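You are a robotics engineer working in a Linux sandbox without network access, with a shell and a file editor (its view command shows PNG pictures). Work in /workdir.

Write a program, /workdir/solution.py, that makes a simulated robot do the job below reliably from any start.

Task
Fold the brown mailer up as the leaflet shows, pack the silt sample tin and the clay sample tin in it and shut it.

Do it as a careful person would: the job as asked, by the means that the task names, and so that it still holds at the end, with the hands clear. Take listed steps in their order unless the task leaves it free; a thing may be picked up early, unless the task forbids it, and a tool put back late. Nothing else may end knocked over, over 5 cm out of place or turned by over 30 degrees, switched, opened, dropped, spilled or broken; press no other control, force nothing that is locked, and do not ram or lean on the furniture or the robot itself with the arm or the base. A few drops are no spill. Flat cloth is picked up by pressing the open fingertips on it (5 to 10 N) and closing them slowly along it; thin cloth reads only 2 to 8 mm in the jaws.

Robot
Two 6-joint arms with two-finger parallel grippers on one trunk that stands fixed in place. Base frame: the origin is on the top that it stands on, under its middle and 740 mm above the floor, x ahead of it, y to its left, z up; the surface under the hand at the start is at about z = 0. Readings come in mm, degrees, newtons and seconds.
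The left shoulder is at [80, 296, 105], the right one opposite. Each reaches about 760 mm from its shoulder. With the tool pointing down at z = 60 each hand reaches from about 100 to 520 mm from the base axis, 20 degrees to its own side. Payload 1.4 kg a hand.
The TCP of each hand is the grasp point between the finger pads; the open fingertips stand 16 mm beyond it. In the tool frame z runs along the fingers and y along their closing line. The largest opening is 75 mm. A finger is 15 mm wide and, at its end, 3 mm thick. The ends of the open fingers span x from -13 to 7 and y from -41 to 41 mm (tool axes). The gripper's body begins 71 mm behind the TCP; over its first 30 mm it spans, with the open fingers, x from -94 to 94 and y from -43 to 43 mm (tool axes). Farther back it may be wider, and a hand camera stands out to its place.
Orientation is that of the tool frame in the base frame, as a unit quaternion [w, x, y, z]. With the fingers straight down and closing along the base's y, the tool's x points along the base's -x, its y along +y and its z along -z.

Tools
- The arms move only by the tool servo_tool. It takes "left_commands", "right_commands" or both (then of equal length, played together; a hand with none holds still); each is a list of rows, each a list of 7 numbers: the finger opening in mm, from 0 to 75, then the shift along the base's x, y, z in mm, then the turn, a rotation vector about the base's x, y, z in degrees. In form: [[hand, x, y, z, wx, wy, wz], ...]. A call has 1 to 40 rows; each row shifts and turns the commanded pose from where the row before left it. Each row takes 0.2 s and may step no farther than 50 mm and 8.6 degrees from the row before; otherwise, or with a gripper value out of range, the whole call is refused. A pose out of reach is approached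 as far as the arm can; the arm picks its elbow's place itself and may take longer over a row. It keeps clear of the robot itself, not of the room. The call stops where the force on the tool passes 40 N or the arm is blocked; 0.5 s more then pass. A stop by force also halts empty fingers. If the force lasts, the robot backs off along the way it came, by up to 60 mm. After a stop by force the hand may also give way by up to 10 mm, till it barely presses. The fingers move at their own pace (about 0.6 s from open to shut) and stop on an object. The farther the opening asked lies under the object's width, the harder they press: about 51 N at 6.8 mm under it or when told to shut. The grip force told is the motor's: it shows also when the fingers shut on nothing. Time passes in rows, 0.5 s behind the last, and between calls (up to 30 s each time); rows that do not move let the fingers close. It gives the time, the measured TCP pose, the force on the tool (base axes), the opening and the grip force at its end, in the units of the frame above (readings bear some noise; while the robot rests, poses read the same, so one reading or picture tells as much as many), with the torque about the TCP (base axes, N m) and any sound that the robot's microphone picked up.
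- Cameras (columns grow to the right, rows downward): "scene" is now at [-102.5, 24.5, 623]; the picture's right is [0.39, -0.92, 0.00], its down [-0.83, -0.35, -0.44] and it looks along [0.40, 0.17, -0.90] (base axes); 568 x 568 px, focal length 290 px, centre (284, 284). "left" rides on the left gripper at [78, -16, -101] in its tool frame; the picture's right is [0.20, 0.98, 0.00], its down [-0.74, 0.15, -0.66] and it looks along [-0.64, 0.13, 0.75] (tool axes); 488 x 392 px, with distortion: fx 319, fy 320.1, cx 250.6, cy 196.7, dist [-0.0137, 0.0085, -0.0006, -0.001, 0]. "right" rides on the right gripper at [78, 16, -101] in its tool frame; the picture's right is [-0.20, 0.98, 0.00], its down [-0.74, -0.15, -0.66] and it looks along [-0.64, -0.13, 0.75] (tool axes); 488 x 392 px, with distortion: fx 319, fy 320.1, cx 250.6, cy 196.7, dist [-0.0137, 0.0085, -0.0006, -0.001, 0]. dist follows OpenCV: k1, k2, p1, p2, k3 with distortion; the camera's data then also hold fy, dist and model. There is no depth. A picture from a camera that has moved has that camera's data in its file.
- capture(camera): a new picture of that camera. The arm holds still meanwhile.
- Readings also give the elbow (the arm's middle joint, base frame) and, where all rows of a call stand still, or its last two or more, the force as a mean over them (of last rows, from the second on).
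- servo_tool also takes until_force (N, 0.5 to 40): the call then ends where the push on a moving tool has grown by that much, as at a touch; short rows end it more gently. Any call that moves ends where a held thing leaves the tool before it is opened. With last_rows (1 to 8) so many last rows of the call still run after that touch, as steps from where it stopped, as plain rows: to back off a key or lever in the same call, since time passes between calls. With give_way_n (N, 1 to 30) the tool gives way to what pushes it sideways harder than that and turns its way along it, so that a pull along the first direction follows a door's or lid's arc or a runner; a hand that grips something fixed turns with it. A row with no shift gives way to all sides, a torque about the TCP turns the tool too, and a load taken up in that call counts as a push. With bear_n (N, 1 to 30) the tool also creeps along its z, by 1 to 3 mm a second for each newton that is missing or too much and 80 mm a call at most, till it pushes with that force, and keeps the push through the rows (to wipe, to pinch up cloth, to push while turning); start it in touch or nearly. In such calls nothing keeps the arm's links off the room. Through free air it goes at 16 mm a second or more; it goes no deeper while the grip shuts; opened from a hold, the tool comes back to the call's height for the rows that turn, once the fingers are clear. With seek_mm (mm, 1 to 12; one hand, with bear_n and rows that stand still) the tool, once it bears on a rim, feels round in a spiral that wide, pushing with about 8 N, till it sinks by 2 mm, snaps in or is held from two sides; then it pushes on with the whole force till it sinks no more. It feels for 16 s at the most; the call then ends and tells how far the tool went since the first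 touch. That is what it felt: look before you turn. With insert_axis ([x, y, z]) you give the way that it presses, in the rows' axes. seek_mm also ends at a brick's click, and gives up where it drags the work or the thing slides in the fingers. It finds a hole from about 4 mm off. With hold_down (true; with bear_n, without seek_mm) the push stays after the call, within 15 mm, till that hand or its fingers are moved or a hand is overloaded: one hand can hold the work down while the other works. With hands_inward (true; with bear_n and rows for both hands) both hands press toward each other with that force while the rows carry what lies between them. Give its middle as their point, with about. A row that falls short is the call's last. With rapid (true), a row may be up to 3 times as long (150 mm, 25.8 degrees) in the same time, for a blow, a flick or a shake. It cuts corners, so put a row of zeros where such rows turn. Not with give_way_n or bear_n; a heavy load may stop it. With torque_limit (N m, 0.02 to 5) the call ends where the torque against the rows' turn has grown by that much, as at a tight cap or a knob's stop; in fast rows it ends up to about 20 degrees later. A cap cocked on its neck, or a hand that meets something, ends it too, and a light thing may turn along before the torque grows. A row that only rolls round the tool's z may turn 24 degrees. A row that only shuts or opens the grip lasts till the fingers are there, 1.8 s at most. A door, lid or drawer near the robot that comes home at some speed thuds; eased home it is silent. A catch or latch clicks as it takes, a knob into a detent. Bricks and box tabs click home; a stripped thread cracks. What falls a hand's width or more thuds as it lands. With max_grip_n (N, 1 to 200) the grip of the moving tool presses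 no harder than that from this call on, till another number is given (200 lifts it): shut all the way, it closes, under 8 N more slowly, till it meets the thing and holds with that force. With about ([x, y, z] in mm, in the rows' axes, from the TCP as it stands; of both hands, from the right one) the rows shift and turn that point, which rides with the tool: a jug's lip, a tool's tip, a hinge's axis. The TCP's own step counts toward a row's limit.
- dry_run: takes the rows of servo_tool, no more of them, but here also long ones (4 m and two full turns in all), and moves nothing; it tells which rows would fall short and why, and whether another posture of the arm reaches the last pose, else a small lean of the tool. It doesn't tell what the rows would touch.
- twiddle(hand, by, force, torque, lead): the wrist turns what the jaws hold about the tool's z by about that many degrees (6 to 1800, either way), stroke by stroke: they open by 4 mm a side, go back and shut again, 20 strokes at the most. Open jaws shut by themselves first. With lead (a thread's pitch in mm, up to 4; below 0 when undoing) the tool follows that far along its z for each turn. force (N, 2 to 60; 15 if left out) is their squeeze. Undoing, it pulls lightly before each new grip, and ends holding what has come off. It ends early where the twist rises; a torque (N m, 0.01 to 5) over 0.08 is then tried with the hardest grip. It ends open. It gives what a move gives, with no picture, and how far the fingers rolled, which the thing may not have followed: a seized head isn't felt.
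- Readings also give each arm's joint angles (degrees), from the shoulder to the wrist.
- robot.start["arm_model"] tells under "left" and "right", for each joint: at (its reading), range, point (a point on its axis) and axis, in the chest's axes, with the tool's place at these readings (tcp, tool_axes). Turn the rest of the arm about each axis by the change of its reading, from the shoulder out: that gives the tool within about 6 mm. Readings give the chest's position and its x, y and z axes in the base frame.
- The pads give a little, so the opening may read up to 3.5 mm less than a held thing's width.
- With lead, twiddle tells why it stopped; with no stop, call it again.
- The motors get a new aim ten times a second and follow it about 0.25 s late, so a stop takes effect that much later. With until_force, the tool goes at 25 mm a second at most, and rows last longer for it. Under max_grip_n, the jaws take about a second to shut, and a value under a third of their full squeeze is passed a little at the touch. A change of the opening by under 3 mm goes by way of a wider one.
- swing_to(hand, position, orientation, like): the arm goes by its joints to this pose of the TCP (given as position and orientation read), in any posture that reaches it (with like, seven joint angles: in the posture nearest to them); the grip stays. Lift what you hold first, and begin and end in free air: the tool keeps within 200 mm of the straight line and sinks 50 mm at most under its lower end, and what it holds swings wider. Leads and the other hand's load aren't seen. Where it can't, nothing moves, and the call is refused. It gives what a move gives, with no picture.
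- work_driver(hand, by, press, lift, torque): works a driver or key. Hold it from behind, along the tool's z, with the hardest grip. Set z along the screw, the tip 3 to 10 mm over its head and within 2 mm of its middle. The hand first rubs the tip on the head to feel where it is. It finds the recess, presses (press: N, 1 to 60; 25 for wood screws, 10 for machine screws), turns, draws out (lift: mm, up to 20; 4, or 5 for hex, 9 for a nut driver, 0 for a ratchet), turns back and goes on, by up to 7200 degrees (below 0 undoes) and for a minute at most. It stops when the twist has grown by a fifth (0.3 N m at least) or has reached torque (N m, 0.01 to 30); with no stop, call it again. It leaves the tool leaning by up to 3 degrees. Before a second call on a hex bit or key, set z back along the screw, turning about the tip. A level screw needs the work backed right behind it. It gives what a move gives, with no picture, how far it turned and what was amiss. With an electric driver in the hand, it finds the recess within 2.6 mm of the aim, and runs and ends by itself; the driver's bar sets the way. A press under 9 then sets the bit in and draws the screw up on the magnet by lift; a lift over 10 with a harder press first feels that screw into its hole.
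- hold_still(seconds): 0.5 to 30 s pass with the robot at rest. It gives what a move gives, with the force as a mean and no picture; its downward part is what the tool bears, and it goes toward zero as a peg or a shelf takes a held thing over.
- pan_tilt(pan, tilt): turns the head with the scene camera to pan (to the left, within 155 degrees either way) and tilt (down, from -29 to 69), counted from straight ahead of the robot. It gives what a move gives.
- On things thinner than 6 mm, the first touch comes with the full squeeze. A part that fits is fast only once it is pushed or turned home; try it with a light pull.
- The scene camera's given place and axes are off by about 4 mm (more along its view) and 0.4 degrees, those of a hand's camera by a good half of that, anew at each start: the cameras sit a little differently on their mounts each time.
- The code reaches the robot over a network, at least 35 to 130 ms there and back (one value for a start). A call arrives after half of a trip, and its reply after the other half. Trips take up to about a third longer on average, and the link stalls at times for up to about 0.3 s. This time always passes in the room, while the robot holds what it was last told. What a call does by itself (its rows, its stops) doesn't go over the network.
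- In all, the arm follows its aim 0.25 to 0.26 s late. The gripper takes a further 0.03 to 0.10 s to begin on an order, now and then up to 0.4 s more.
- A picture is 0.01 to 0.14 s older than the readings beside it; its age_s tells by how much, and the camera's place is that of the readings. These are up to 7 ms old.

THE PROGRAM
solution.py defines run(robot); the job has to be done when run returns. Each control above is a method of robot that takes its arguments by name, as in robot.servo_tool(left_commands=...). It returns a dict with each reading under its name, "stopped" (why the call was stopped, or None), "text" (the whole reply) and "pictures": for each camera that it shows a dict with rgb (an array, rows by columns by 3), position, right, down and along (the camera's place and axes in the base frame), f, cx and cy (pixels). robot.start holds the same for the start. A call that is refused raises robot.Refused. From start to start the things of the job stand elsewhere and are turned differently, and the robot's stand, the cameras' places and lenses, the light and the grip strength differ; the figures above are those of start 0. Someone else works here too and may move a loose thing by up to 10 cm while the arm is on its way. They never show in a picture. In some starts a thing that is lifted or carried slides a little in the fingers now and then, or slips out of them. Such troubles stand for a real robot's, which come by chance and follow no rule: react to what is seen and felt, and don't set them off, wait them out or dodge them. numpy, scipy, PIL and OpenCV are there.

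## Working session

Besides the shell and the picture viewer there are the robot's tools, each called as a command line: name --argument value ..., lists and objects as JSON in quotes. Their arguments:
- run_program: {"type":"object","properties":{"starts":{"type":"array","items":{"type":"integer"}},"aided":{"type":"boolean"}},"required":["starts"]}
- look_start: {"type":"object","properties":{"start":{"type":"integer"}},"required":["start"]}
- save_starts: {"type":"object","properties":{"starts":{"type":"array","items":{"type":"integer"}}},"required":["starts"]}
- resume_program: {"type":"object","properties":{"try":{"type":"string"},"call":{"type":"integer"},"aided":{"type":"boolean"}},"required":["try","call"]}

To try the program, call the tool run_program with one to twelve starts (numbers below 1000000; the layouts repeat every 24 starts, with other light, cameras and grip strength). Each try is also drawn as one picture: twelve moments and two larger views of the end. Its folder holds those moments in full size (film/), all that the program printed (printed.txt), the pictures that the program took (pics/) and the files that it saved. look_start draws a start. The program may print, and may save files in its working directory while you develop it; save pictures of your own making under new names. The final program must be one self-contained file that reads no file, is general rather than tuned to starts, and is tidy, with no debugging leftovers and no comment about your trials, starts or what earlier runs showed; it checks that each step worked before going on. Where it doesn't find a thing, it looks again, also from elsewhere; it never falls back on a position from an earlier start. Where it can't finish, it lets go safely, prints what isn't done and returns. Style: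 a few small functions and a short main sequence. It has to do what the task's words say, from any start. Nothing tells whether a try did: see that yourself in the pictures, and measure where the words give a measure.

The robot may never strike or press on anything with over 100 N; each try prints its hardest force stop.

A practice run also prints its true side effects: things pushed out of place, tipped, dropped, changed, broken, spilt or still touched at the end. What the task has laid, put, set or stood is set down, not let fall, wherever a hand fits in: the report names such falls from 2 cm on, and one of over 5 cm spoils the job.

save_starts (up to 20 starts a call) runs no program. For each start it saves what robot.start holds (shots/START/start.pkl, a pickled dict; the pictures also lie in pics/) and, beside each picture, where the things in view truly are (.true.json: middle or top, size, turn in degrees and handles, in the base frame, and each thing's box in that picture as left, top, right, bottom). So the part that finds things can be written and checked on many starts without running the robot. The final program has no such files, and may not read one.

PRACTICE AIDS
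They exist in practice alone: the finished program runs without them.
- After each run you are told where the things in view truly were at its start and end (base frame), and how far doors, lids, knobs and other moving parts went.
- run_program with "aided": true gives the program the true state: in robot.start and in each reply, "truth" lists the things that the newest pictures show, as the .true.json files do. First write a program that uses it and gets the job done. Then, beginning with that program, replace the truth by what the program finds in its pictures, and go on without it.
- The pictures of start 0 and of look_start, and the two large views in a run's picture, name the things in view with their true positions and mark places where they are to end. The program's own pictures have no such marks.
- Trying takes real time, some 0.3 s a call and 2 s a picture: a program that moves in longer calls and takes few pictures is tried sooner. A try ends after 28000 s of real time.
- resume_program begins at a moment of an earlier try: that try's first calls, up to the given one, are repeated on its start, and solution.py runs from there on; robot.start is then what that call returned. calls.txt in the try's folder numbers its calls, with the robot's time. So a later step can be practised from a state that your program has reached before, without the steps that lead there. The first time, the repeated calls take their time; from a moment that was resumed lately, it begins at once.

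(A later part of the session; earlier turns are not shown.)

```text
truly, at the end (base frame, mm): brown mailer middle [226.0, 3.0, 2.0], turned -118.0 degrees; silt sample tin middle [232.0, 383.0, 12.0], turned -10.0 degrees; brown mailer inside top [229.0, 1.0, 3.0], turned -118.0 degrees; brown mailer right lid wing middle [228.0, -108.0, 110.0], turned to -4.5 degrees (shut 90.0, open 0.0); brown mailer left lid wing middle [318.0, 64.0, 110.0], turned to 0.2 degrees (shut 90.0, open 0.0); brown mailer left inner wall middle [308.0, 157.0, 22.0], turned to -1.3 degrees (shut 90.0, open 0.0); brown mailer tuck flap middle [271.0, -21.0, 185.0], turned to 0.1 degrees (shut 90.0, open 0.0); brown mailer left wall top middle [294.0, 131.0, 16.0], turned to -1.3 degrees (shut 90.0, open 0.0); brown mailer lid middle [272.0, -22.0, 109.0], turned to 0.1 degrees (shut 90.0, open 0.0); brown mailer left front ear middle [240.0, 93.0, 27.0], turned to 86.9 degrees (shut 90.0, open 0.0); brown mailer left outer wall middle [280.0, 105.0, 8.0], turned to 14.2 degrees (shut 90.0, open 0.0); brown mailer left back ear middle [292.0, 63.0, 27.0], turned to 93.1 degrees (shut 90.0, open 0.0); brown mailer right wall top middle [186.0, -72.0, 57.0], turned to 81.6 degrees (shut 90.0, open 0.0); brown mailer right back ear middle [212.0, -86.0, 27.0], turned to 89.5 degrees (shut 90.0, open 0.0); brown mailer right outer wall middle [184.0, -75.0, 29.0], turned to 89.6 degrees (shut 90.0, open 0.0); brown mailer right inner wall middle [187.0, -69.0, 31.0], turned to 97.6 degrees (shut 90.0, open 0.0)
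truly, parts that move: brown mailer tuck flap turns from 90 (shut) to 0 (open) degrees: -0 at the start, -0 to 0.1 on the way, 0.1 at the end; brown mailer right lid wing turns from 90 (shut) to 0 (open) degrees: 0 at the start, -33.8 to 56.7 on the way, -4.5 at the end; brown mailer lid turns from 90 (shut) to 0 (open) degrees: -0 at the start, -4.4 to 13.4 on the way, 0.1 at the end; brown mailer right back ear turns from 90 (shut) to 0 (open) degrees: 0 at the start, -55.1 to 153.4 on the way, 89.5 at the end; brown mailer left lid wing turns from 90 (shut) to 0 (open) degrees: 0 at the start, 0 to 0.3 on the way, 0.2 at the end; brown mailer back wall turns from 90 (shut) to 0 (open) degrees: -0 at the start, -0 to 155.1 on the way, 90.6 at the end; brown mailer left back ear turns from 90 (shut) to 0 (open) degrees: 0 at the start, -55.1 to 156.1 on the way, 93.1 at the end; brown mailer right outer wall turns from 90 (shut) to 0 (open) degrees: -0 at the start, -0 to 90.6 on the way, 89.6 at the end
trouble 12 515 Trouble('the left side wall is not heard to lock') ['lock_side:1951', 'roll_side_in:1944'] front=91 back=91 lfea=87 lbea=93 lwa=13 rfea=90 rbea=90 rwi=-4 rwa=90 rri=82 rli=98 @229,4,-109
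trouble 12 544 Trouble('the mailer is not seen to stay in one place') ['lock_side:1951', 'roll_side_in:1932', 'take_hold:1831'] front=91 back=91 lfea=87 lbea=93 lwa=14 rfea=90 rbea=90 rwi=-4 rwa=90 rri=82 rli=98 @226,3,-118
trouble 12 566 Trouble('the mailer is not seen to stay in one place') ['lock_side:1951', 'roll_side_in:1932', 'take_hold:1831'] front=91 back=91 lfea=87 lbea=93 lwa=14 rfea=90 rbea=90 rwi=-4 rwa=90 rri=82 rli=98 @226,3,-118
trouble 12 588 Trouble('the mailer is not seen to stay in one place') ['lock_side:1951', 'roll_side_in:1932', 'take_hold:1831'] front=91 back=91 lfea=87 lbea=93 lwa=14 rfea=90 rbea=90 rwi=-4 rwa=90 rri=82 rli=98 @226,3,-118
trouble 12 610 Trouble('the mailer is not seen to stay in one place') ['lock_side:1951', 'roll_side_in:1932', 'take_hold:1831'] front=91 back=91 lfea=87 lbea=93 lwa=14 rfea=90 rbea=90 rwi=-4 rwa=90 rri=82 rli=98 @226,3,-118
FAILED 12 Trouble(Trouble('the mailer is not seen to stay in one place')) ['persist:2068'] front=91 back=91 lfea=87 lbea=93 lwa=14 rfea=90 rbea=90 rwi=-4 rwa=90 rri=82 rli=98 @226,3,-118

start 136: the program ran to its end; ended at 1243 s after 633 calls; force stops 0; side effects: none; picture: runs/095_start136/film.png
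truly, at the start (base frame, mm): brown mailer middle [120.0, 101.0, 2.0], turned -95.0 degrees; silt sample tin middle [156.0, 460.0, 12.0], turned -62.0 degrees; brown mailer inside top [124.0, 101.0, 3.0], turned -95.0 degrees; clay sample tin middle [58.0, -170.0, 12.0], turned 152.0 degrees; brown mailer left lid wing middle [290.0, 184.0, 2.0], turned to 0.0 degrees (shut 90.0, open 0.0); brown mailer left back ear middle [209.0, 202.0, 2.0], turned to 0.0 degrees (shut 90.0, open 0.0); brown mailer tuck flap middle [357.0, 81.0, 2.0], turned to -0.0 degrees (shut 90.0, open 0.0); mailer leaflet middle [519.0, 67.0, 133.0], turned -86.0 degrees; brown mailer lid middle [281.0, 87.0, 2.0], turned to -0.0 degrees (shut 90.0, open 0.0); brown mailer left inner wall middle [135.0, 277.0, 2.0], turned to 0.0 degrees (shut 90.0, open 0.0); brown mailer left wall top middle [132.0, 247.0, 2.0], turned to 0.0 degrees (shut 90.0, open 0.0); brown mailer left outer wall middle [130.0, 217.0, 2.0], turned to -0.0 degrees (shut 90.0, open 0.0); brown mailer back wall middle [201.0, 94.0, 2.0], turned to -0.0 degrees (shut 90.0, open 0.0); brown mailer right lid wing middle [274.0, -9.0, 2.0], turned to 0.0 degrees (shut 90.0, open 0.0); brown mailer right back ear middle [191.0, -14.0, 2.0], turned to 0.0 degrees (shut 90.0, open 0.0); brown mailer left front ear middle [49.0, 216.0, 2.0], turned to -0.0 degrees (shut 90.0, open 0.0)
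truly, at the end (base frame, mm): silt sample tin middle [205.0, -79.0, 15.0], turned 74.0 degrees; brown mailer right wall top middle [205.0, -133.0, 57.0], turned to 81.2 degrees (shut 90.0, open 0.0); brown mailer right inner wall middle [205.0, -129.0, 31.0], turned to 97.9 degrees (shut 90.0, open 0.0); brown mailer lid middle [212.0, -48.0, 55.0], turned to 90.2 degrees (shut 90.0, open 0.0); brown mailer left wall top middle [218.0, 37.0, 57.0], turned to 81.1 degrees (shut 90.0, open 0.0); brown mailer left inner wall middle [218.0, 33.0, 31.0], turned to 98.0 degrees (shut 90.0, open 0.0); mailer leaflet middle [519.0, 67.0, 133.0], turned -86.0 degrees; brown mailer front wall middle [157.0, -44.0, 29.0], turned to 89.0 degrees (shut 90.0, open 0.0)
truly, parts that move: brown mailer left lid wing turns from 90 (shut) to 0 (open) degrees: 0 at the start, 0 to 163.2 on the way, 96.3 at the end; brown mailer left back ear turns from 90 (shut) to 0 (open) degrees: 0 at the start, -68.9 to 156.9 on the way, 89.5 at the end; brown mailer tuck flap turns from 90 (shut) to 0 (open) degrees: -0 at the start, -0 to 125.6 on the way, 89.4 at the end; brown mailer lid turns from 90 (shut) to 0 (open) degrees: -0 at the start, -8.6 to 91.2 on the way, 90.2 at the end; brown mailer left inner wall turns from 90 (shut) to 0 (open) degrees: 0 at the start, 0 to 107.2 on the way, 98 at the end; brown mailer left wall top turns from 90 (shut) to 0 (open) degrees: 0 at the start, -0.9 to 82.7 on the way, 81.1 at the end; brown mailer left outer wall turns from 90 (shut) to 0 (open) degrees: -0 at the start, -0.1 to 90.7 on the way, 89.6 at the end; brown mailer back wall turns from 90 (shut) to 0 (open) degrees: -0 at the start, -0 to 157.5 on the way, 91.4 at the end
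trouble 6 247 Trouble('the back panel does not stay folded') ['lift_lid:1779', 'check:1730'] back=17 rwi=26 @117,5,-97
ALL OK 1242.5 front=89 back=91 lid=90 flap=89 lfea=90 lbea=90 lwi=96 lwa=90 lri=81 lli=98 rfea=90 rbea=90 rwi=94 rwa=90 rri=81 rli=98 @211,-48,-95
```

```bash
cd /workdir; echo 123; awk '/== 2 /,/== done 2/' runs/095_start123/trace.txt | cut -c1-220 | head -20;  awk '/== 13 /,/FAILED/' runs/095_start123/trace.txt | sed 's/front=.*@/@/' | cut -c1-260 | head -32; echo; echo 139; cat runs/095_start139/trace.txt | cut -c1-220 | head -10
```

```text
123
86 == 2 moving the tins aside
87   tins [  78. -144.    0.] true [[77.0, -143.0, 12.0], [155.0, 450.0, 12.0]] note_tins<search_tins<clear_ta
90   tins [  78. -144.    0.] true [[77.0, -143.0, 12.0], [155.0, 450.0, 12.0]] note_tins<search_tins<clear_ta
91   tins true [[77.0, -143.0, 12.0], [155.0, 450.0, 12.0]] note_tins<search_tins<clear_ta
96   tins true [[77.0, -143.0, 12.0], [155.0, 450.0, 12.0]] note_tins<search_tins<clear_ta
97   tins [  75. -142.    0.] true [[77.0, -143.0, 12.0], [155.0, 450.0, 12.0]] note_tins<search_tins<clear_ta
102   tins [  78. -144.    0.] true [[77.0, -143.0, 12.0], [155.0, 450.0, 12.0]] note_tins<search_tins<clear_ta
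103   tins true [[77.0, -143.0, 12.0], [155.0, 450.0, 12.0]] note_tins<search_tins<clear_ta
108   tins [  78. -143.    0.] true [[77.0, -143.0, 12.0], [155.0, 450.0, 12.0]] note_tins<search_tins<clear_ta
109   tins true [[77.0, -143.0, 12.0], [155.0, 450.0, 12.0]] note_tins<search_tins<clear_ta
114   tins [  78. -144.    0.] [153. 444.   0.] true [[77.0, -143.0, 12.0], [155.0, 450.0, 12.0]] note_tins<search_tins<clear_ta
115   tins true [[77.0, -143.0, 12.0], [155.0, 450.0, 12.0]] note_tins<search_tins<clear_ta
120   tins [  77. -143.    0.] true [[77.0, -143.0, 12.0], [155.0, 450.0, 12.0]] note_tins<pick_up<move_aside<c
123  pick_up right [  78. -144.    6.] True 45.4
131   tins [ 218. -381.    0.] true [[216.0, -379.0, 12.0], [155.0, 450.0, 12.0]] note_tins<search_tins<clear_ta
131 == done 2 clock 178 cpu 4  @132,124,99
621 == 13 packing the tins
622   look 0.92 err [-0.5  1.4  0.6] back 93  pack_tins<persist
623   tins [ 217. -378.    0.] true [[216.0, -379.0, 12.0], [155.0, 450.0, 12.0]] note_tins<search_tins<pack_tin
626   tins [ 167. -362.    0.] true [[166.0, -365.0, 12.0], [155.0, 450.0, 12.0]] note_tins<pick_up<pack_tins<pe
626  pick_up right [ 217. -378.    6.] False 75.0
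627   look 0.93 err [-0.4  1.4  0.6] back 93  pack_tins<persist
628   tins true [[141.0, -359.0, 12.0], [155.0, 450.0, 12.0]] note_tins<search_tins<pack_tin
631   tins [ 139. -356.    0.] true [[141.0, -359.0, 12.0], [155.0, 450.0, 12.0]] note_tins<pick_up<pack_tins<pe
631  pick_up right [ 167. -362.    6.] False 75.0
632   look 0.92 err [-0.5  1.3  0.7] back 93  pack_tins<persist
633   tins true [[141.0, -359.0, 12.0], [155.0, 450.0, 12.0]] note_tins<search_tins<pack_tin
636   tins [ 139. -356.    0.] true [[141.0, -359.0, 12.0], [155.0, 450.0, 12.0]] note_tins<pick_up<move_aside<p
639    ! pick_up<move_aside<pack_tins<persist ["right hand out of reach, approached as far as the arm can: row 8 (row 8: the arm would meet the robot's body; short by 8.0 mm and 0.0 degrees)"]
639 TROUBLE Trouble('an arm fell short') ['pack_tins:1985', 'move_aside:1268', '_g:2137', 'pick_up:1228', 'follow:737', 'play:722'] @219,0,-117
645   look 0.92 err [-0.4  1.2  0.7] back 93  withdraw<persist
646   look 0.92 err [-0.4  1.2  0.7] back 93  pack_tins<persist
647   tins true [[310.0, -244.0, 224.0], [155.0, 450.0, 12.0]] note_tins<search_tins<pack_tin
649    ! travel<reach<pick_up<move_aside<pack_tins<persist ['heard: thud, thud, thud']
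650   tins true [[842.0, -172.0, -728.0], [155.0, 450.0, 12.0]] note_tins<pick_up<move_aside<p
651   tins true [[842.0, -172.0, -728.0], [155.0, 450.0, 12.0]] note_tins<search_tins<pick_up<
656   tins true [[842.0, -172.0, -728.0], [155.0, 450.0, 12.0]] note_tins<search_tins<pick_up<
657   tins true [[842.0, -172.0, -728.0], [155.0, 450.0, 12.0]] note_tins<search_tins<pick_up<
662   tins true [[842.0, -172.0, -728.0], [155.0, 450.0, 12.0]] note_tins<search_tins<pick_up<
663   tins true [[842.0, -172.0, -728.0], [155.0, 450.0, 12.0]] note_tins<search_tins<pick_up<
668   tins true [[842.0, -172.0, -728.0], [155.0, 450.0, 12.0]] note_tins<search_tins<pick_up<
669   tins [154. 448.   0.] true [[842.0, -172.0, -728.0], [155.0, 450.0, 12.0]] note_tins<search_tins<pick_up<
674   tins true [[842.0, -172.0, -728.0], [155.0, 450.0, 12.0]] note_tins<search_tins<pick_up<
675   tins true [[842.0, -172.0, -728.0], [155.0, 450.0, 12.0]] note_tins<search_tins<pick_up<
680   tins true [[842.0, -172.0, -728.0], [155.0, 450.0, 12.0]] note_tins<search_tins<pick_up<
681   tins true [[842.0, -172.0, -728.0], [155.0, 450.0, 12.0]] note_tins<search_tins<pick_up<
686   tins true [[842.0, -172.0, -728.0], [155.0, 450.0, 12.0]] note_tins<search_tins<pick_up<
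687   tins true [[842.0, -172.0, -728.0], [155.0, 450.0, 12.0]] note_tins<search_tins<pick_up<

139
0 == 0 finding the blank
0   leaflet (array([129.7,  47.4,   0. ]), -54) true [None, None, None]
0   tins [   6. -144.    0.] [228. 332.   0.] true [[2.0, -144.0, 12.0], [217.0, 324.0, 12.0]] note_tins<survey<persist
0   no route left [ 0.3 25.  71.4 83.9 89.8  0.6] goal [ 20. -28. 112.  70.  90.   0.] travel<park<survey<persist
0 TROUBLE NoWay('no free way is found for the left arm') ['survey:1077', 'park:962', 'travel:951']  @146,71,103
0   no route left [ 0.3 25.  71.4 83.9 89.8  0.6] goal [ 20. -28. 112.  70.  90.   0.] travel<park<withdraw<persist
3   no route left [ 0.3 25.  71.4 83.9 89.8  0.6] goal [ 20. -28. 112.  70.  90.   0.] travel<park<withdraw<persist
3   leaflet (array([129.7,  47.4,   0. ]), -54) true [None, None, None]
3   tins [   6. -144.    0.] [228. 332.   0.] true [[2.0, -144.0, 12.0], [217.0, 324.0, 12.0]] note_tins<survey<persist
3   no route left [ 0.3 25.  71.4 83.9 89.8  0.6] goal [ 20. -28. 112.  70.  90.   0.] travel<park<survey<persist
```

```bash
cd /workdir; echo 120; awk '/== 6 /,/== done 6/' runs/095_start120/trace.txt | grep stroke | cut -c1-200; awk '/== 8 /,/TROUBLE/' runs/095_start120/trace.txt | grep -v "look 0.[89]\|look 1.0\| ear \|land" | cut -c1-220 | head -64
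```

```text
120
221  stroke prise<prise_wing<lift_lid<pers r [108.  168.4  30.9] F[-9.4  0.7 -3.5] g0.0 rwi=42 @100,2,-95
222  stroke prise_wing<lift_lid<persist r [131.5 167.7  51.3] F[ 1.1 -1.2 -0.8] g0.0 rwi=17 @100,2,-95
240  stroke lift_lid<persist r [144.5 111.  110.9] F[ 0.4 -0.3 -1.3] g0.0 back=16 rwi=27 @99,2,-96
266  stroke lift_lid<persist r [145.  148.9  65.8] F[ 0.3  1.6 -0.1] g0.0 back=50 rwi=28 @102,2,-94
329 == 8 raising the back wall
333  stroke take_hold<raise_back<persist r [ 25.2 -56.8  28. ] F[ 0.5 -0.6 -4. ] g2.3 front=90 back=43 lfea=-38 rfea=-38 rwi=27 @230,-17,-88
334  stroke carry<raise_back<persist r [ 24.8 -55.6  28. ] F[-1.2  0.  -4.2] g2.3 front=90 back=44 lfea=-38 rfea=-38 rwi=27 @164,8,-90
351   pin l [-159.     7.8   -0. ] F[ -0.   -0.7 -22.3] g0.0
358  stroke play_stroke<raise_back<persist r [146.6  82.7 132. ] F[-0.6 -1.4  0.4] g0.0 front=80 back=96 lfea=-38 lbea=-37 rfea=-37 rbea=-37 rwi=20 @163,9,-91
364 == done 8 clock 604 cpu 2 front=80 back=96 lfea=-38 lbea=-37 rfea=-37 rbea=-37 rwi=20 @163,9,-91
364 == 9 folding the right ears
368  stroke take_hold<fold_ears<persist l [-43.  -52.7  28.8] F[ 1.3 -0.4 -0.8] g2.5 front=90 back=94 lfea=-38 lbea=-37 rfea=-37 rbea=-37 rwi=20 @162,9,-90
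369  stroke carry<fold_ears<persist l [-46.3 -54.7  26. ] F[ -0.2   1.1 -14.5] g2.5 front=90 back=94 lfea=-38 lbea=-37 rfea=-37 rbea=-37 rwi=20 @186,27,-92
374  stroke play_stroke<push_ear<fold_ears r [86.2 17.6 24.6] F[-0.7 -1.9  0.9] g0.0 front=91 back=86 lfea=-38 lbea=-37 rfea=-37 rbea=90 rwi=20 @186,27,-92
375  stroke push_ear<fold_ears<persist r [121.3  31.5  49.8] F[-0.4 -0.3  2.5] g0.0 front=90 back=87 lfea=-38 lbea=-37 rfea=-37 rbea=47 rwi=20 @186,27,-92
378  stroke carry<fold_ears<persist l [-43.7 -56.3  27.3] F[  0.6   1.4 -14.3] g2.5 front=91 back=87 lfea=-38 lbea=-37 rfea=-37 rbea=47 rwi=20 @226,32,-92
384  stroke play_stroke<push_ear<fold_ears r [54.6 37.4 30.3] F[-0.7  0.7  0. ] g0.0 front=91 back=80 lfea=-38 lbea=-37 rfea=-37 rbea=152 rwi=20 @226,32,-92
385  stroke push_ear<fold_ears<persist r [106.9  19.8  57.1] F[0.1 1.1 1.7] g0.0 front=91 back=80 lfea=-38 lbea=-37 rfea=-37 rbea=90 rwi=20 @226,32,-92
390  stroke play_stroke<push_ear<fold_ears r [ 76.7 -39.9  24.1] F[-5.7 -1.6  1.8] g0.0 front=91 back=80 lfea=-38 lbea=-37 rfea=145 rbea=90 rwi=20 @224,32,-94
391  stroke push_ear<fold_ears<persist r [110.9 -28.7  57. ] F[-0.   0.9  1.5] g0.0 front=91 back=80 lfea=-38 lbea=-37 rfea=86 rbea=90 rwi=20 @224,32,-94
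398  stroke play_stroke<fold_ears<persist r [138.2  53.4 157.3] F[0.8 0.2 1. ] g24.0 front=92 back=80 lid=-6 lfea=-38 lbea=-36 rfea=86 rbea=90 rwi=25 @224,40,-89
405 == done 9 clock 704 cpu 4 front=92 back=80 lid=-6 lfea=-38 lbea=-36 rfea=86 rbea=90 rwi=25 @223,40,-89
405 == 10 folding the left ears
409  stroke take_hold<fold_ears<persist r [ 40.  -58.9  27.4] F[-1.3  0.8 -0.9] g2.4 front=89 back=80 lid=-6 lfea=-38 lbea=-36 rfea=86 rbea=90 rwi=25 @219,40,-90
410  stroke carry<fold_ears<persist r [ 39.8 -58.   26.1] F[  2.5   0.6 -12.6] g2.4 front=90 back=80 lid=-6 lfea=-38 lbea=-36 rfea=86 rbea=90 rwi=25 @182,-28,-88
415  stroke play_stroke<push_ear<fold_ears l [-86.9  24.6  25.2] F[ 0.7 -2.   0.7] g0.0 front=91 back=82 lid=-6 lfea=-38 lbea=95 rfea=86 rbea=90 rwi=25 @182,-28,-88 tilt2
416  stroke push_ear<fold_ears<persist l [-122.6   37.    50.3] F[-1.  -0.3  1.3] g0.0 front=90 back=83 lid=-6 lfea=-38 lbea=50 rfea=86 rbea=90 rwi=25 @182,-28,-88
419  stroke carry<fold_ears<persist r [ 40.5 -61.7  25.9] F[ -1.5   0.2 -16.5] g2.4 front=91 back=83 lid=-6 lfea=-38 lbea=50 rfea=86 rbea=90 rwi=25 @220,-37,-88
425  stroke play_stroke<push_ear<fold_ears l [-57.2  41.9  31.6] F[1.3 1.3 0.4] g0.0 front=91 back=74 lid=-6 lfea=-38 lbea=153 rfea=86 rbea=90 rwi=25 @220,-37,-88
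426  stroke push_ear<fold_ears<persist l [-106.7   25.8   60.2] F[-0.4  0.4  1.4] g0.0 front=91 back=75 lid=-6 lfea=-38 lbea=91 rfea=86 rbea=90 rwi=25 @220,-37,-88
431  stroke play_stroke<push_ear<fold_ears l [-63.  -33.5  31.2] F[1.6 0.4 0. ] g0.0 front=91 back=75 lid=-6 lfea=159 lbea=91 rfea=86 rbea=90 rwi=25 @220,-37,-88
432  stroke push_ear<fold_ears<persist l [-111.9  -22.7   56.9] F[-0.2  0.2  0.4] g0.0 front=91 back=75 lid=-6 lfea=94 lbea=91 rfea=86 rbea=90 rwi=25 @220,-37,-88
437  stroke play_stroke<straighten<fold_ea l [-163.1   92.7  201.4] F[-0.2  0.5  1. ] g0.0 front=91 back=92 lid=-4 lfea=94 lbea=91 rfea=86 rbea=90 rwi=25 @220,-37,-88
445 == done 10 clock 799 cpu 3 front=90 back=92 lid=-4 lfea=94 lbea=91 rfea=86 rbea=90 rwi=25 @220,-36,-88
445 == 11 locking the right side
449  stroke take_hold<roll_side_in<lock_si r [ 24.3 -60.1  26.7] F[-1.6  1.6 -0.7] g2.2 front=90 back=92 lid=-4 lfea=94 lbea=91 rfea=86 rbea=90 rwi=25 @213,-37,-89
450  stroke carry<roll_side_in<lock_side<p r [ 22.1 -58.6  25.9] F[ 1.8 -0.  -7.9] g2.2 front=90 back=92 lid=-4 lfea=94 lbea=91 rfea=86 rbea=90 rwi=25 @223,-3,-63
454  stroke roll_side_in<lock_side<persist r [ 23.9 -56.8  26.5] F[-4.3  0.6 -6.9] g2.2 front=89 back=92 lid=-4 lfea=94 lbea=91 rfea=86 rbea=90 rwi=25 rwa=32 @220,-4,-63
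462  stroke take_hold<roll_side_in<lock_si l [-42.5 -51.8  28.6] F[1.  0.7 0.2] g2.5 front=90 back=92 lid=-4 lfea=94 lbea=91 rfea=86 rbea=90 rwi=25 rwa=32 @220,-5,-63
463  stroke roll_side_in<lock_side<persist l [-46.9 -51.8  25.6] F[  3.9   0.6 -14.9] g2.5 front=91 back=92 lid=-4 lfea=94 lbea=91 rfea=86 rbea=90 rwi=25 rwa=32 @220,-5,-63
467  stroke play_stroke<roll_side_in<lock_ r [94.3 -6.8 73.9] F[-3.9 -0.7 -5.6] g41.0 front=90 back=75 lid=-4 lfea=94 lbea=91 rfea=105 rbea=94 rwi=71 rwa=91 rri=38 rli=10 @220,-4,-63
468    ! stroke<roll_side_in<lock_side<persist ['stopped in row 31 (right hand): the held thing left the tool; the commanded pose is now the measured one']
469    ! stroke<roll_side_in<lock_side<persist ['stopped in row 3 (right hand): the held thing left the tool; the commanded pose is now the measured one']
470    ! stroke<roll_side_in<lock_side<persist ['stopped in row 3 (right hand): the held thing left the tool; the commanded pose is now the measured one']
471    ! stroke<roll_side_in<lock_side<persist ['stopped in row 2 (right hand): the held thing left the tool; the commanded pose is now the measured one']
472  stroke roll_side_in<lock_side<persist r [80.  -1.4 12.1] F[ 1.2 -0.6 -0.2] g21.2 front=92 back=79 lid=-4 lfea=94 lbea=91 rfea=90 rbea=90 rwi=62 rwa=90 rri=46 rli=119 @220,-7,-63 tilt2
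473    ! stroke<roll_side_in<lock_side<persist ['stopped in row 11 (right hand): the held thing left the tool; the commanded pose is now the measured one']
474  stroke roll_side_in<lock_side<persist r [87.4 -6.5 20.2] F[ 1.  -1.8  4.1] g9.6 front=91 back=80 lid=-4 lfea=94 lbea=91 rfea=90 rbea=90 rwi=62 rwa=90 rri=57 rli=121 @218,-11,-64
475  stroke roll_side_in<lock_side<persist r [87.6  1.2  9.9] F[-0.9  1.8 -5.7] g9.2 front=91 back=81 lid=-4 lfea=94 lbea=91 rfea=90 rbea=90 rwi=61 rwa=90 rri=60 rli=120 @219,-10,-63
476    ! stroke<roll_side_in<lock_side<persist ['stopped in row 11 (right hand): the held thing left the tool; the commanded pose is now the measured one']
477  stroke roll_side_in<lock_side<persist r [87.7 -5.9 20.8] F[-3.4 -1.1  2.5] g9.2 front=91 back=81 lid=-4 lfea=94 lbea=91 rfea=90 rbea=90 rwi=60 rwa=90 rri=59 rli=120 @218,-13,-64
478  stroke roll_side_in<lock_side<persist r [88.6  1.5 11.1] F[-2.2  5.  -7.9] g9.2 front=91 back=81 lid=-4 lfea=94 lbea=91 rfea=90 rbea=90 rwi=60 rwa=90 rri=61 rli=119 @219,-11,-63
479  stroke roll_side_in<lock_side<persist r [87.1 -4.5 21.5] F[-1.4 -1.1  5.3] g8.8 front=92 back=81 lid=-4 lfea=94 lbea=91 rfea=90 rbea=90 rwi=59 rwa=90 rri=59 rli=121 @219,-11,-63
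480  stroke roll_side_in<lock_side<persist r [88.5  0.1 12.6] F[ -3.8   9.3 -16.8] g9.1 front=92 back=81 lid=-4 lfea=94 lbea=91 rfea=90 rbea=90 rwi=59 rwa=90 rri=61 rli=119 @219,-10,-63
481  stroke roll_side_in<lock_side<persist r [87.7 -6.5 21.1] F[-1.2 -3.6  2.1] g8.6 front=92 back=81 lid=-4 lfea=94 lbea=91 rfea=90 rbea=90 rwi=59 rwa=90 rri=58 rli=121 @218,-12,-64
482    ! stroke<roll_side_in<lock_side<persist ["stopped in row 10 (right hand): the force on the tool changed by as much as was asked; the commanded pose now lies on the row's line, as far along as the tool got"]
482  stroke roll_side_in<lock_side<persist r [88.   0.8 17. ] F[ -3.9   7.9 -12. ] g8.7 front=92 back=81 lid=-4 lfea=94 lbea=91 rfea=90 rbea=90 rwi=59 rwa=90 rri=60 rli=119 @220,-9,-62
483  stroke roll_side_in<lock_side<persist r [88.  -5.5 17.1] F[-0.6 -1.7  3.2] g8.5 front=92 back=81 lid=-4 lfea=94 lbea=91 rfea=90 rbea=90 rwi=59 rwa=90 rri=58 rli=121 @217,-12,-63
484    ! stroke<roll_side_in<lock_side<persist ["stopped in row 9 (right hand): the force on the tool changed by as much as was asked; the commanded pose now lies on the row's line, as far along as the tool got"]
484  stroke roll_side_in<lock_side<persist r [87.8  0.9 14.6] F[ -3.2   8.  -12.2] g8.7 front=92 back=81 lid=-4 lfea=94 lbea=91 rfea=90 rbea=90 rwi=59 rwa=90 rri=60 rli=120 @220,-9,-61
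486  stroke roll_side_in<lock_side<persist r [ 84.8 -27.   71.3] F[-0.2 -1.6  0.8] g29.6 front=92 back=82 lid=-4 lfea=94 lbea=91 rfea=88 rbea=88 rwi=59 rwa=64 rri=34 rli=74 @218,-12,-62
486 TROUBLE Trouble('the right side wall is not heard to lock') ['lock_side:1951', 'roll_side_in:1944'] front=92 back=82 lid=-4 lfea=94 lbea=91 rfea=88 rbea=88 rwi=59 rwa=64 rri=34 rli=74 @218,-12,-62
```

```bash
cd /workdir; echo 120; awk '/== 9 /,/== done 9/' runs/095_start120/trace.txt | tail -14 | cut -c1-200; echo 131;  awk '/== 11 /,/== done 11/' runs/095_start131/trace.txt | grep -v "^[0-9]*    !" | head -9| cut -c1-200;  awk '/== 12 /,/FAILED/' runs/095_start131/trace.txt | grep -v "^[0-9]*    !"| sed 's/rfea.*@/@/' | cut -c1-220 | head -48
```

```text
120
382   look 0.97 err [-4.2  1.9 -0.1] back 97  approach<play_stroke<push_ear<fold_ears<
384  stroke play_stroke<push_ear<fold_ears r [54.6 37.4 30.3] F[-0.7  0.7  0. ] g0.0 front=91 back=80 lfea=-38 lbea=-37 rfea=-37 rbea=152 rwi=20 @226,32,-92
385  stroke push_ear<fold_ears<persist r [106.9  19.8  57.1] F[0.1 1.1 1.7] g0.0 front=91 back=80 lfea=-38 lbea=-37 rfea=-37 rbea=90 rwi=20 @226,32,-92
385  ear front=91 back=80 lfea=-38 lbea=-37 rfea=-37 rbea=90 rwi=20 @226,32,-92
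388   look 0.97 err [-5.   1.7 -0.2] back 74  approach<play_stroke<push_ear<fold_ears<
390  stroke play_stroke<push_ear<fold_ears r [ 76.7 -39.9  24.1] F[-5.7 -1.6  1.8] g0.0 front=91 back=80 lfea=-38 lbea=-37 rfea=145 rbea=90 rwi=20 @224,32,-94
391  stroke push_ear<fold_ears<persist r [110.9 -28.7  57. ] F[-0.   0.9  1.5] g0.0 front=91 back=80 lfea=-38 lbea=-37 rfea=86 rbea=90 rwi=20 @224,32,-94
391  ear front=91 back=80 lfea=-38 lbea=-37 rfea=86 rbea=90 rwi=20 @224,32,-94
392   look 1.00 err [-3.7  1.5  0.9] back 84  straighten<fold_ears<persist
395   look 0.99 err [-3.9  1.2 -0.2] back 84  approach<play_stroke<fold_ears<persist
398  stroke play_stroke<fold_ears<persist r [138.2  53.4 157.3] F[0.8 0.2 1. ] g24.0 front=92 back=80 lid=-6 lfea=-38 lbea=-36 rfea=86 rbea=90 rwi=25 @224,40,-89
404   look 0.88 err [-3.2  1.9  0. ] back 84 {'right back ear': 92} check<fold_ears<persist
405   look 0.89 err [-3.2  1.9  0. ] back 84 {'right front ear': 90} check<fold_ears<persist
405 == done 9 clock 704 cpu 4 front=92 back=80 lid=-6 lfea=-38 lbea=-36 rfea=86 rbea=90 rwi=25 @223,40,-89
131
436 == 11 locking the right side
439   look 0.88 err [-7.4  1.1 -0.4] back 92  approach<take_hold<roll_side_in<lock_sid
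440  stroke take_hold<roll_side_in<lock_si r [ 30.7 -57.8  30.7] F[ 0.4  1.  -2.1] g2.2 front=90 back=92 lfea=99 lbea=93 rfea=97 rbea=91 rwi=-4 @223,-38,-89
441  stroke carry<roll_side_in<lock_side<p r [ 28.4 -60.3  29.9] F[-1.3  1.2 -6.3] g2.2 front=90 back=92 lfea=99 lbea=93 rfea=97 rbea=91 rwi=-4 @228,-3,-63
442   look 0.98 err [-7.8  0.9 -0.2] back 92  carry<roll_side_in<lock_side<persist
445  stroke roll_side_in<lock_side<persist r [ 29.8 -56.8  30.3] F[-4.7  2.5 -5.6] g2.4 front=89 back=91 lfea=99 lbea=93 rfea=96 rbea=91 rwi=-4 rwa=32 @227,-4,-63
449   look 0.99 err [-7.3  0.2 -0.1] back 92  approach<roll_side_in<lock_side<persist
452   look 1.00 err [-7.2 -0.9  0. ] back 92  approach<take_hold<roll_side_in<lock_sid
453  stroke take_hold<roll_side_in<lock_si l [-39.3 -55.3  28.1] F[-0.1  0.4 -0.8] g2.4 front=90 back=91 lfea=99 lbea=93 rfea=96 rbea=91 rwi=-4 rwa=32 @225,-6,-63
471 == 12 locking the left side
474   look 1.00 err [-7.3  0.3 -0.3] back 92  approach<take_hold<roll_side_in<lock_sid
475  stroke take_hold<roll_side_in<lock_si l [-24.7 -56.   28.7] F[ 2.9  0.6 -0.1] g2.4 front=91 back=91 lfea=99 lbea=93 @222,-8,-63
476  stroke carry<roll_side_in<lock_side<p l [-22.7 -54.1  28.7] F[-1.8 -1.2 -7.4] g2.4 front=91 back=91 lfea=99 lbea=93 @230,-3,-117
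477   look 0.95 err [-7.6 -0.6 -0.2] back 92  carry<roll_side_in<lock_side<persist
480  stroke roll_side_in<lock_side<persist l [-26.2 -54.9  28.5] F[ 3.9  1.3 -8.8] g2.4 front=90 back=91 lfea=98 lbea=92 lwa=3 lri=-3 lli=-2 @229,-3,-117
484   look 0.84 err [-7.7 -1.1  0.5] back 92  approach<roll_side_in<lock_side<persist
487   look 0.72 err [ -5.1 -13.7   8.4] back 92  approach<take_hold<roll_side_in<lock_sid
490   look 0.76 err [-6.9 -9.1  6.7] back 92  approach<take_hold<roll_side_in<lock_sid
493   look 0.77 err [-7.5 -9.3  6.6] back 92  approach<take_hold<roll_side_in<lock_sid
494  stroke take_hold<roll_side_in<lock_si r [ 41.2 -55.8  28.9] F[-3.4  0.2 -2.4] g2.4 front=90 back=91 lfea=98 lbea=92 lwa=14 @230,2,-110
495  stroke roll_side_in<lock_side<persist r [ 42.7 -55.6  27.1] F[ -1.    0.1 -17.9] g2.4 front=90 back=91 lfea=98 lbea=92 lwa=14 @230,2,-110
498   look 0.88 err [-3.3 -5.5  5. ] back 92  approach<play_stroke<roll_side_in<lock_s
501   look 0.87 err [-3.2 -4.6  4.9] back 92  approach<play_stroke<roll_side_in<lock_s
502  stroke play_stroke<roll_side_in<lock_ l [-76.9  -7.6  70.6] F[1.3 0.7 1.5] g42.0 front=90 back=91 lfea=98 lbea=92 lwa=14 @230,2,-110
503  stroke roll_side_in<lock_side<persist l [-79.   -1.4  13.7] F[-0.2  0.1  1.2] g20.9 front=90 back=91 lfea=101 lbea=92 lwa=14 @230,2,-110
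504  stroke roll_side_in<lock_side<persist l [-84.7  -5.6  22.4] F[ 0.7 -0.6  0.1] g9.0 front=91 back=91 lfea=98 lbea=92 lwa=14 @230,2,-110
505  stroke roll_side_in<lock_side<persist l [-86.4   0.7   9.6] F[ 0.1  1.6 -1.2] g8.8 front=91 back=91 lfea=96 lbea=92 lwa=14 @230,2,-110
506  stroke roll_side_in<lock_side<persist l [-86.3  -6.1  21.2] F[-0.5 -0.3  1.5] g7.5 front=91 back=91 lfea=95 lbea=92 lwa=14 @230,3,-110
507  stroke roll_side_in<lock_side<persist l [-87.4   0.4   7.3] F[ 1.   0.3 -2. ] g7.5 front=91 back=91 lfea=95 lbea=92 lwa=14 @230,3,-110
508  stroke roll_side_in<lock_side<persist l [-87.2  -6.8  21.3] F[0.8 0.3 3. ] g7.3 front=91 back=91 lfea=94 lbea=92 lwa=14 @230,3,-110
509  stroke roll_side_in<lock_side<persist l [-88.1  -0.7   8.2] F[ 1.1  0.9 -2.6] g7.3 front=91 back=91 lfea=94 lbea=92 lwa=14 @230,3,-110
510  stroke roll_side_in<lock_side<persist l [-86.8  -7.   20.6] F[ 1.6 -2.2  3.8] g6.8 front=91 back=91 lfea=94 lbea=92 lwa=14 @230,3,-110
511  stroke roll_side_in<lock_side<persist l [-88.4  -1.2   8. ] F[-0.2  0.9 -2. ] g6.8 front=91 back=91 lfea=94 lbea=92 lwa=14 @230,3,-110
512  stroke roll_side_in<lock_side<persist l [-88.2  -7.   21.5] F[ 2.2 -0.2 -0.1] g5.7 front=91 back=91 lfea=92 lbea=92 lwa=14 @230,4,-109
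513  stroke roll_side_in<lock_side<persist l [-89.   -2.4   6.5] F[ 1.5  0.7 -0.2] g5.5 front=91 back=91 lfea=90 lbea=93 lwa=14 @230,3,-110
515  stroke roll_side_in<lock_side<persist l [-83.8 -29.9  73.5] F[0.3 0.1 1.8] g30.4 front=91 back=91 lfea=87 lbea=93 lwa=13 @229,4,-109
515 TROUBLE Trouble('the left side wall is not heard to lock') ['lock_side:1951', 'roll_side_in:1944'] front=91 back=91 lfea=87 lbea=93 lwa=13 @229,4,-109
522   look 0.75 err [-7.  -1.1  0.5] back 92  withdraw<persist
525   look 0.80 err [-7.9 -0.9  0.9] back 92  approach<take_hold<roll_side_in<lock_sid
526  stroke take_hold<roll_side_in<lock_si l [-25.1 -59.9  26.3] F[ 1.5  1.3 -0.4] g2.2 front=91 back=91 lfea=87 lbea=93 lwa=14 @222,9,-108
527  stroke carry<roll_side_in<lock_side<p l [-23.3 -59.7  26.1] F[-4.3 -0.5 -7.9] g2.2 front=91 back=91 lfea=87 lbea=93 lwa=14 @226,3,-118
528   look 0.89 err [-6.8  0.4  0.3] back 92  carry<roll_side_in<lock_side<persist
532   look 0.70 err [-7.2  0.1 -0.2] back 92  approach<roll_side_in<lock_side<persist
535   look 0.84 err [49.8 96.8 -5.4] back 92  approach<take_hold<roll_side_in<lock_sid
538   look 0.96 err [-7.5 -0.2 -1.2] back 92  approach<take_hold<roll_side_in<lock_sid
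541   look 0.82 err [50.7 98.1 -6.2] back 92  approach<take_hold<roll_side_in<lock_sid
544   look 0.96 err [-7.5 -0.6 -1. ] back 92  approach<take_hold<roll_side_in<lock_sid
544 TROUBLE Trouble('the mailer is not seen to stay in one place') ['lock_side:1951', 'roll_side_in:1932', 'take_hold:1831', 'approach:999'] front=91 back=91 lfea=87 lbea=93 lwa=14 @226,3,-118
551   look 0.69 err [-6.9  0.1 -0.3] back 92  withdraw<persist
554   look 0.70 err [-7.4  0.  -0.1] back 92  approach<roll_side_in<lock_side<persist
557   look 0.82 err [43.7 87.1 -5.1] back 92  approach<take_hold<roll_side_in<lock_sid
560   look 0.96 err [-7.6  0.1 -1.4] back 92  approach<take_hold<roll_side_in<lock_sid
563   look 0.79 err [49.3 96.1 -6.2] back 92  approach<take_hold<roll_side_in<lock_sid
566   look 0.97 err [-7.5 -0.5 -0.9] back 92  approach<take_hold<roll_side_in<lock_sid
566 TROUBLE Trouble('the mailer is not seen to stay in one place') ['lock_side:1951', 'roll_side_in:1932', 'take_hold:1831', 'approach:999'] front=91 back=91 lfea=87 lbea=93 lwa=14 @226,3,-118
573   look 0.71 err [-7.2  0.  -0.2] back 92  withdraw<persist
576   look 0.70 err [-7.2  0.  -0.2] back 92  approach<roll_side_in<lock_side<persist
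```

```bash
cd /workdir; echo 125; awk '/== 2 /,/== done 2/' runs/095_start125/trace.txt | cut -c1-250 | head -30; echo 142;  awk '/== 2 /,/== done 2/' runs/095_start142/trace.txt | cut -c1-220 | head -30; awk '/== 16 /,/== done 16/' runs/095_start142/trace.txt | cut -c1-220; grep -h read_lid runs/095_*/trace.txt | grep -v look | cut -c1-70
```

```text
125
76 == 2 moving the tins aside
77   tins [42. 88.  0.] true [[40.0, 87.0, 12.0], [434.0, -499.0, 12.0]] note_tins<search_tins<clear_ta
80   tins [42. 86.  0.] true [[40.0, 87.0, 12.0], [434.0, -499.0, 12.0]] note_tins<pick_up<move_aside<c
82    ! pick_up<move_aside<clear_table<persist ["left hand out of reach, approached as far as the arm can: row 2 (row 2: the arm would meet the robot's body; short by 3.0 mm and 0.0 degrees)"]
82 TROUBLE Trouble('an arm fell short') ['clear_table:1284', 'move_aside:1268', '_g:2137', 'pick_up:1227', 'follow:737', 'play:722']  @248,-348,-75
87   look 0.99 err [-2.7  1.9 -0.2]   withdraw<persist
88   tins [42. 87.  0.] true [[40.0, 87.0, 12.0], [434.0, -499.0, 12.0]] note_tins<search_tins<clear_ta
91   tins [42. 86.  0.] true [[40.0, 87.0, 12.0], [434.0, -499.0, 12.0]] note_tins<pick_up<move_aside<c
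93    ! pick_up<move_aside<clear_table<persist ["left hand out of reach, approached as far as the arm can: row 2 (row 2: the arm would meet the robot's body; short by 4.0 mm and 0.0 degrees)"]
93 TROUBLE Trouble('an arm fell short') ['clear_table:1284', 'move_aside:1268', '_g:2137', 'pick_up:1227', 'follow:737', 'play:722']  @248,-348,-75
98   look 0.99 err [-2.6  2.  -0.2]   withdraw<persist
99   tins [42. 87.  0.] true [[40.0, 87.0, 12.0], [434.0, -499.0, 12.0]] note_tins<search_tins<clear_ta
102   tins [42. 86.  0.] true [[40.0, 87.0, 12.0], [434.0, -499.0, 12.0]] note_tins<pick_up<move_aside<c
104    ! pick_up<move_aside<clear_table<persist ["left hand out of reach, approached as far as the arm can: row 3 (row 3: the arm would meet the robot's body; short by 8.0 mm and 0.0 degrees)"]
104 TROUBLE Trouble('an arm fell short') ['clear_table:1284', 'move_aside:1268', '_g:2137', 'pick_up:1227', 'follow:737', 'play:722']  @248,-348,-75
109   look 0.99 err [-2.6  1.9 -0.2]   withdraw<persist
110   tins [42. 87.  0.] true [[40.0, 87.0, 12.0], [434.0, -499.0, 12.0]] note_tins<search_tins<clear_ta
113   tins [42. 86.  0.] true [[40.0, 87.0, 12.0], [434.0, -499.0, 12.0]] note_tins<pick_up<move_aside<c
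116  pick_up left [42. 87.  6.] True 45.2
120    ! set_down<move_aside<clear_table<persist ["stopped in row 5 (left hand): the force on the tool changed by as much as was asked; the commanded pose now lies on the row's line, as far along as the tool got"]
125   tins [211. 377.   0.] true [[211.0, 379.0, 12.0], [434.0, -499.0, 12.0]] note_tins<search_tins<clear_ta
126 == done 2 clock 159 cpu 4  @248,-348,-75
142
76 == 2 moving the tins aside
77   tins [127. -64.   0.] true [[132.0, -67.0, 12.0], [582.0, -493.0, 12.0]] note_tins<search_tins<clear_ta
80   tins [127. -64.   0.] true [[132.0, -67.0, 12.0], [582.0, -493.0, 12.0]] note_tins<search_tins<clear_ta
81   tins true [[132.0, -67.0, 12.0], [582.0, -493.0, 12.0]] note_tins<search_tins<clear_ta
86   tins [127. -64.   0.] [ 573. -480.    0.] true [[132.0, -67.0, 12.0], [582.0, -493.0, 12.0]] note_tins<search_tins<clear_ta
87   tins true [[132.0, -67.0, 12.0], [582.0, -493.0, 12.0]] note_tins<search_tins<clear_ta
87 TROUBLE Trouble('a sample tin cannot be moved aside') ['clear_table:1284', 'move_aside:1267']  @232,-369,-23
90   look 0.98 err [-4.7  4.9  0.2]   withdraw<persist
91   tins [127. -64.   0.] true [[132.0, -67.0, 12.0], [582.0, -493.0, 12.0]] note_tins<search_tins<clear_ta
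94   tins [124. -66.   0.] true [[132.0, -67.0, 12.0], [582.0, -493.0, 12.0]] note_tins<pick_up<move_aside<c
97  pick_up left [127. -64.   6.] True 45.2
105   tins [219. 373.   0.] true [[231.0, 374.0, 12.0], [582.0, -493.0, 12.0]] note_tins<search_tins<clear_ta
105 == done 2 clock 158 cpu 3  @232,-369,-23
680 == 16 shutting the lid
683   look 0.90 err [-6.9  3.   0.7] back 93  approach<read_lid<shut_lid<persist
684  read_lid [ 0.3 69.8] front=90 back=91 flap=66 lfea=90 lbea=90 lwi=95 lwa=90 lri=80 lli=99 rfea=90 rbea=90 rwi=96 rwa=90 rri=83 rli=96 @222,-46,-94
687   look 0.90 err [-7.   3.   0.8] back 90  approach<play_stroke<shut_lid<persist
688    ! stroke<play_stroke<shut_lid<persist ['stopped in row 19 (right hand): the held thing left the tool; the commanded pose is now the measured one']
691  stroke play_stroke<shut_lid<persist r [  0.1 -56.6 117.1] F[-0.6 -0.8  1.1] g60.4 front=89 back=91 lid=90 flap=90 lfea=90 lbea=90 lwi=95 lwa=90 lri=81 lli=99 rfea=90 rbea=90 rwi=96 rwa=90 rri=83 rli=96 @210,-48,-94
694   look 0.91 err [-7.5  3.7  0.7] back 90  approach<read_lid<shut_lid<persist
697   look 0.91 err [-7.5  3.6  0.7] back 90  approach<read_lid<shut_lid<persist
698  read_lid [93.7 81. ] front=89 back=91 lid=90 flap=90 lfea=90 lbea=90 lwi=95 lwa=90 lri=81 lli=99 rfea=90 rbea=90 rwi=96 rwa=90 rri=83 rli=96 @210,-48,-94
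701 == done 16 clock 1332 cpu 3 front=89 back=91 lid=90 flap=90 lfea=90 lbea=90 lwi=95 lwa=90 lri=81 lli=99 rfea=90 rbea=90 rwi=96 rwa=90 rri=83 rli=96 @210,-48,-94
735  read_lid [ 1.1 55.4] front=90 back=91 flap=66 lfea=90 lbea=89 lwi
746  read_lid [86.9 89.6] front=89 back=91 lid=91 flap=88 lfea=90 lbea
593  read_lid [ 4.  61.4] front=90 back=91 flap=66 lfea=90 lbea=90 lwi
607  read_lid [91.7 90. ] front=89 back=91 lid=91 flap=89 lfea=90 lbea
684  read_lid [ 2.  65.7] front=91 back=91 flap=66 lfea=90 lbea=90 lwi
699  read_lid [87.3 89.1] front=89 back=91 lid=90 flap=89 lfea=90 lbea
712  read_lid [ 4.3 62.1] front=90 back=91 flap=66 lfea=90 lbea=90 lwi
726  read_lid [96.8 74.7] front=89 back=91 lid=90 flap=89 lfea=90 lbea
687  read_lid [ 0.9 66.8] front=90 back=91 flap=66 lfea=90 lbea=90 lwi
701  read_lid [91.8 84.5] front=89 back=91 lid=90 flap=90 lfea=90 lbea
616  read_lid [ 3.8 59.7] front=91 back=91 flap=65 lfea=90 lbea=90 lwi
630  read_lid [86.9 86.5] front=89 back=91 lid=90 flap=89 lfea=90 lbea
676  read_lid [ 2.8 65. ] front=90 back=91 flap=66 lfea=90 lbea=90 lwi
690  read_lid [92.7 83.6] front=89 back=91 lid=90 flap=90 lfea=90 lbea
684  read_lid [ 0.3 69.8] front=90 back=91 flap=66 lfea=90 lbea=90 lwi
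698  read_lid [93.7 81. ] front=89 back=91 lid=90 flap=90 lfea=90 lbea
```

```bash
cd /workdir/dev; python3 view.py 095_start131 477 484 487 498 522 528 -p; grep leaflet ../runs/095_start131/trace.txt | cut -c1-200
```

```text
0   leaflet (array([491.5, -22.3,   0. ]), -80) true [[498.0, -23.0, 133.0], -78.0, 0]
12   leaflet (array([494.5, -25.3,   0. ]), -80) true [[498.0, -23.0, 133.0], -78.0, 0]
102 == 3 moving the leaflet aside
```

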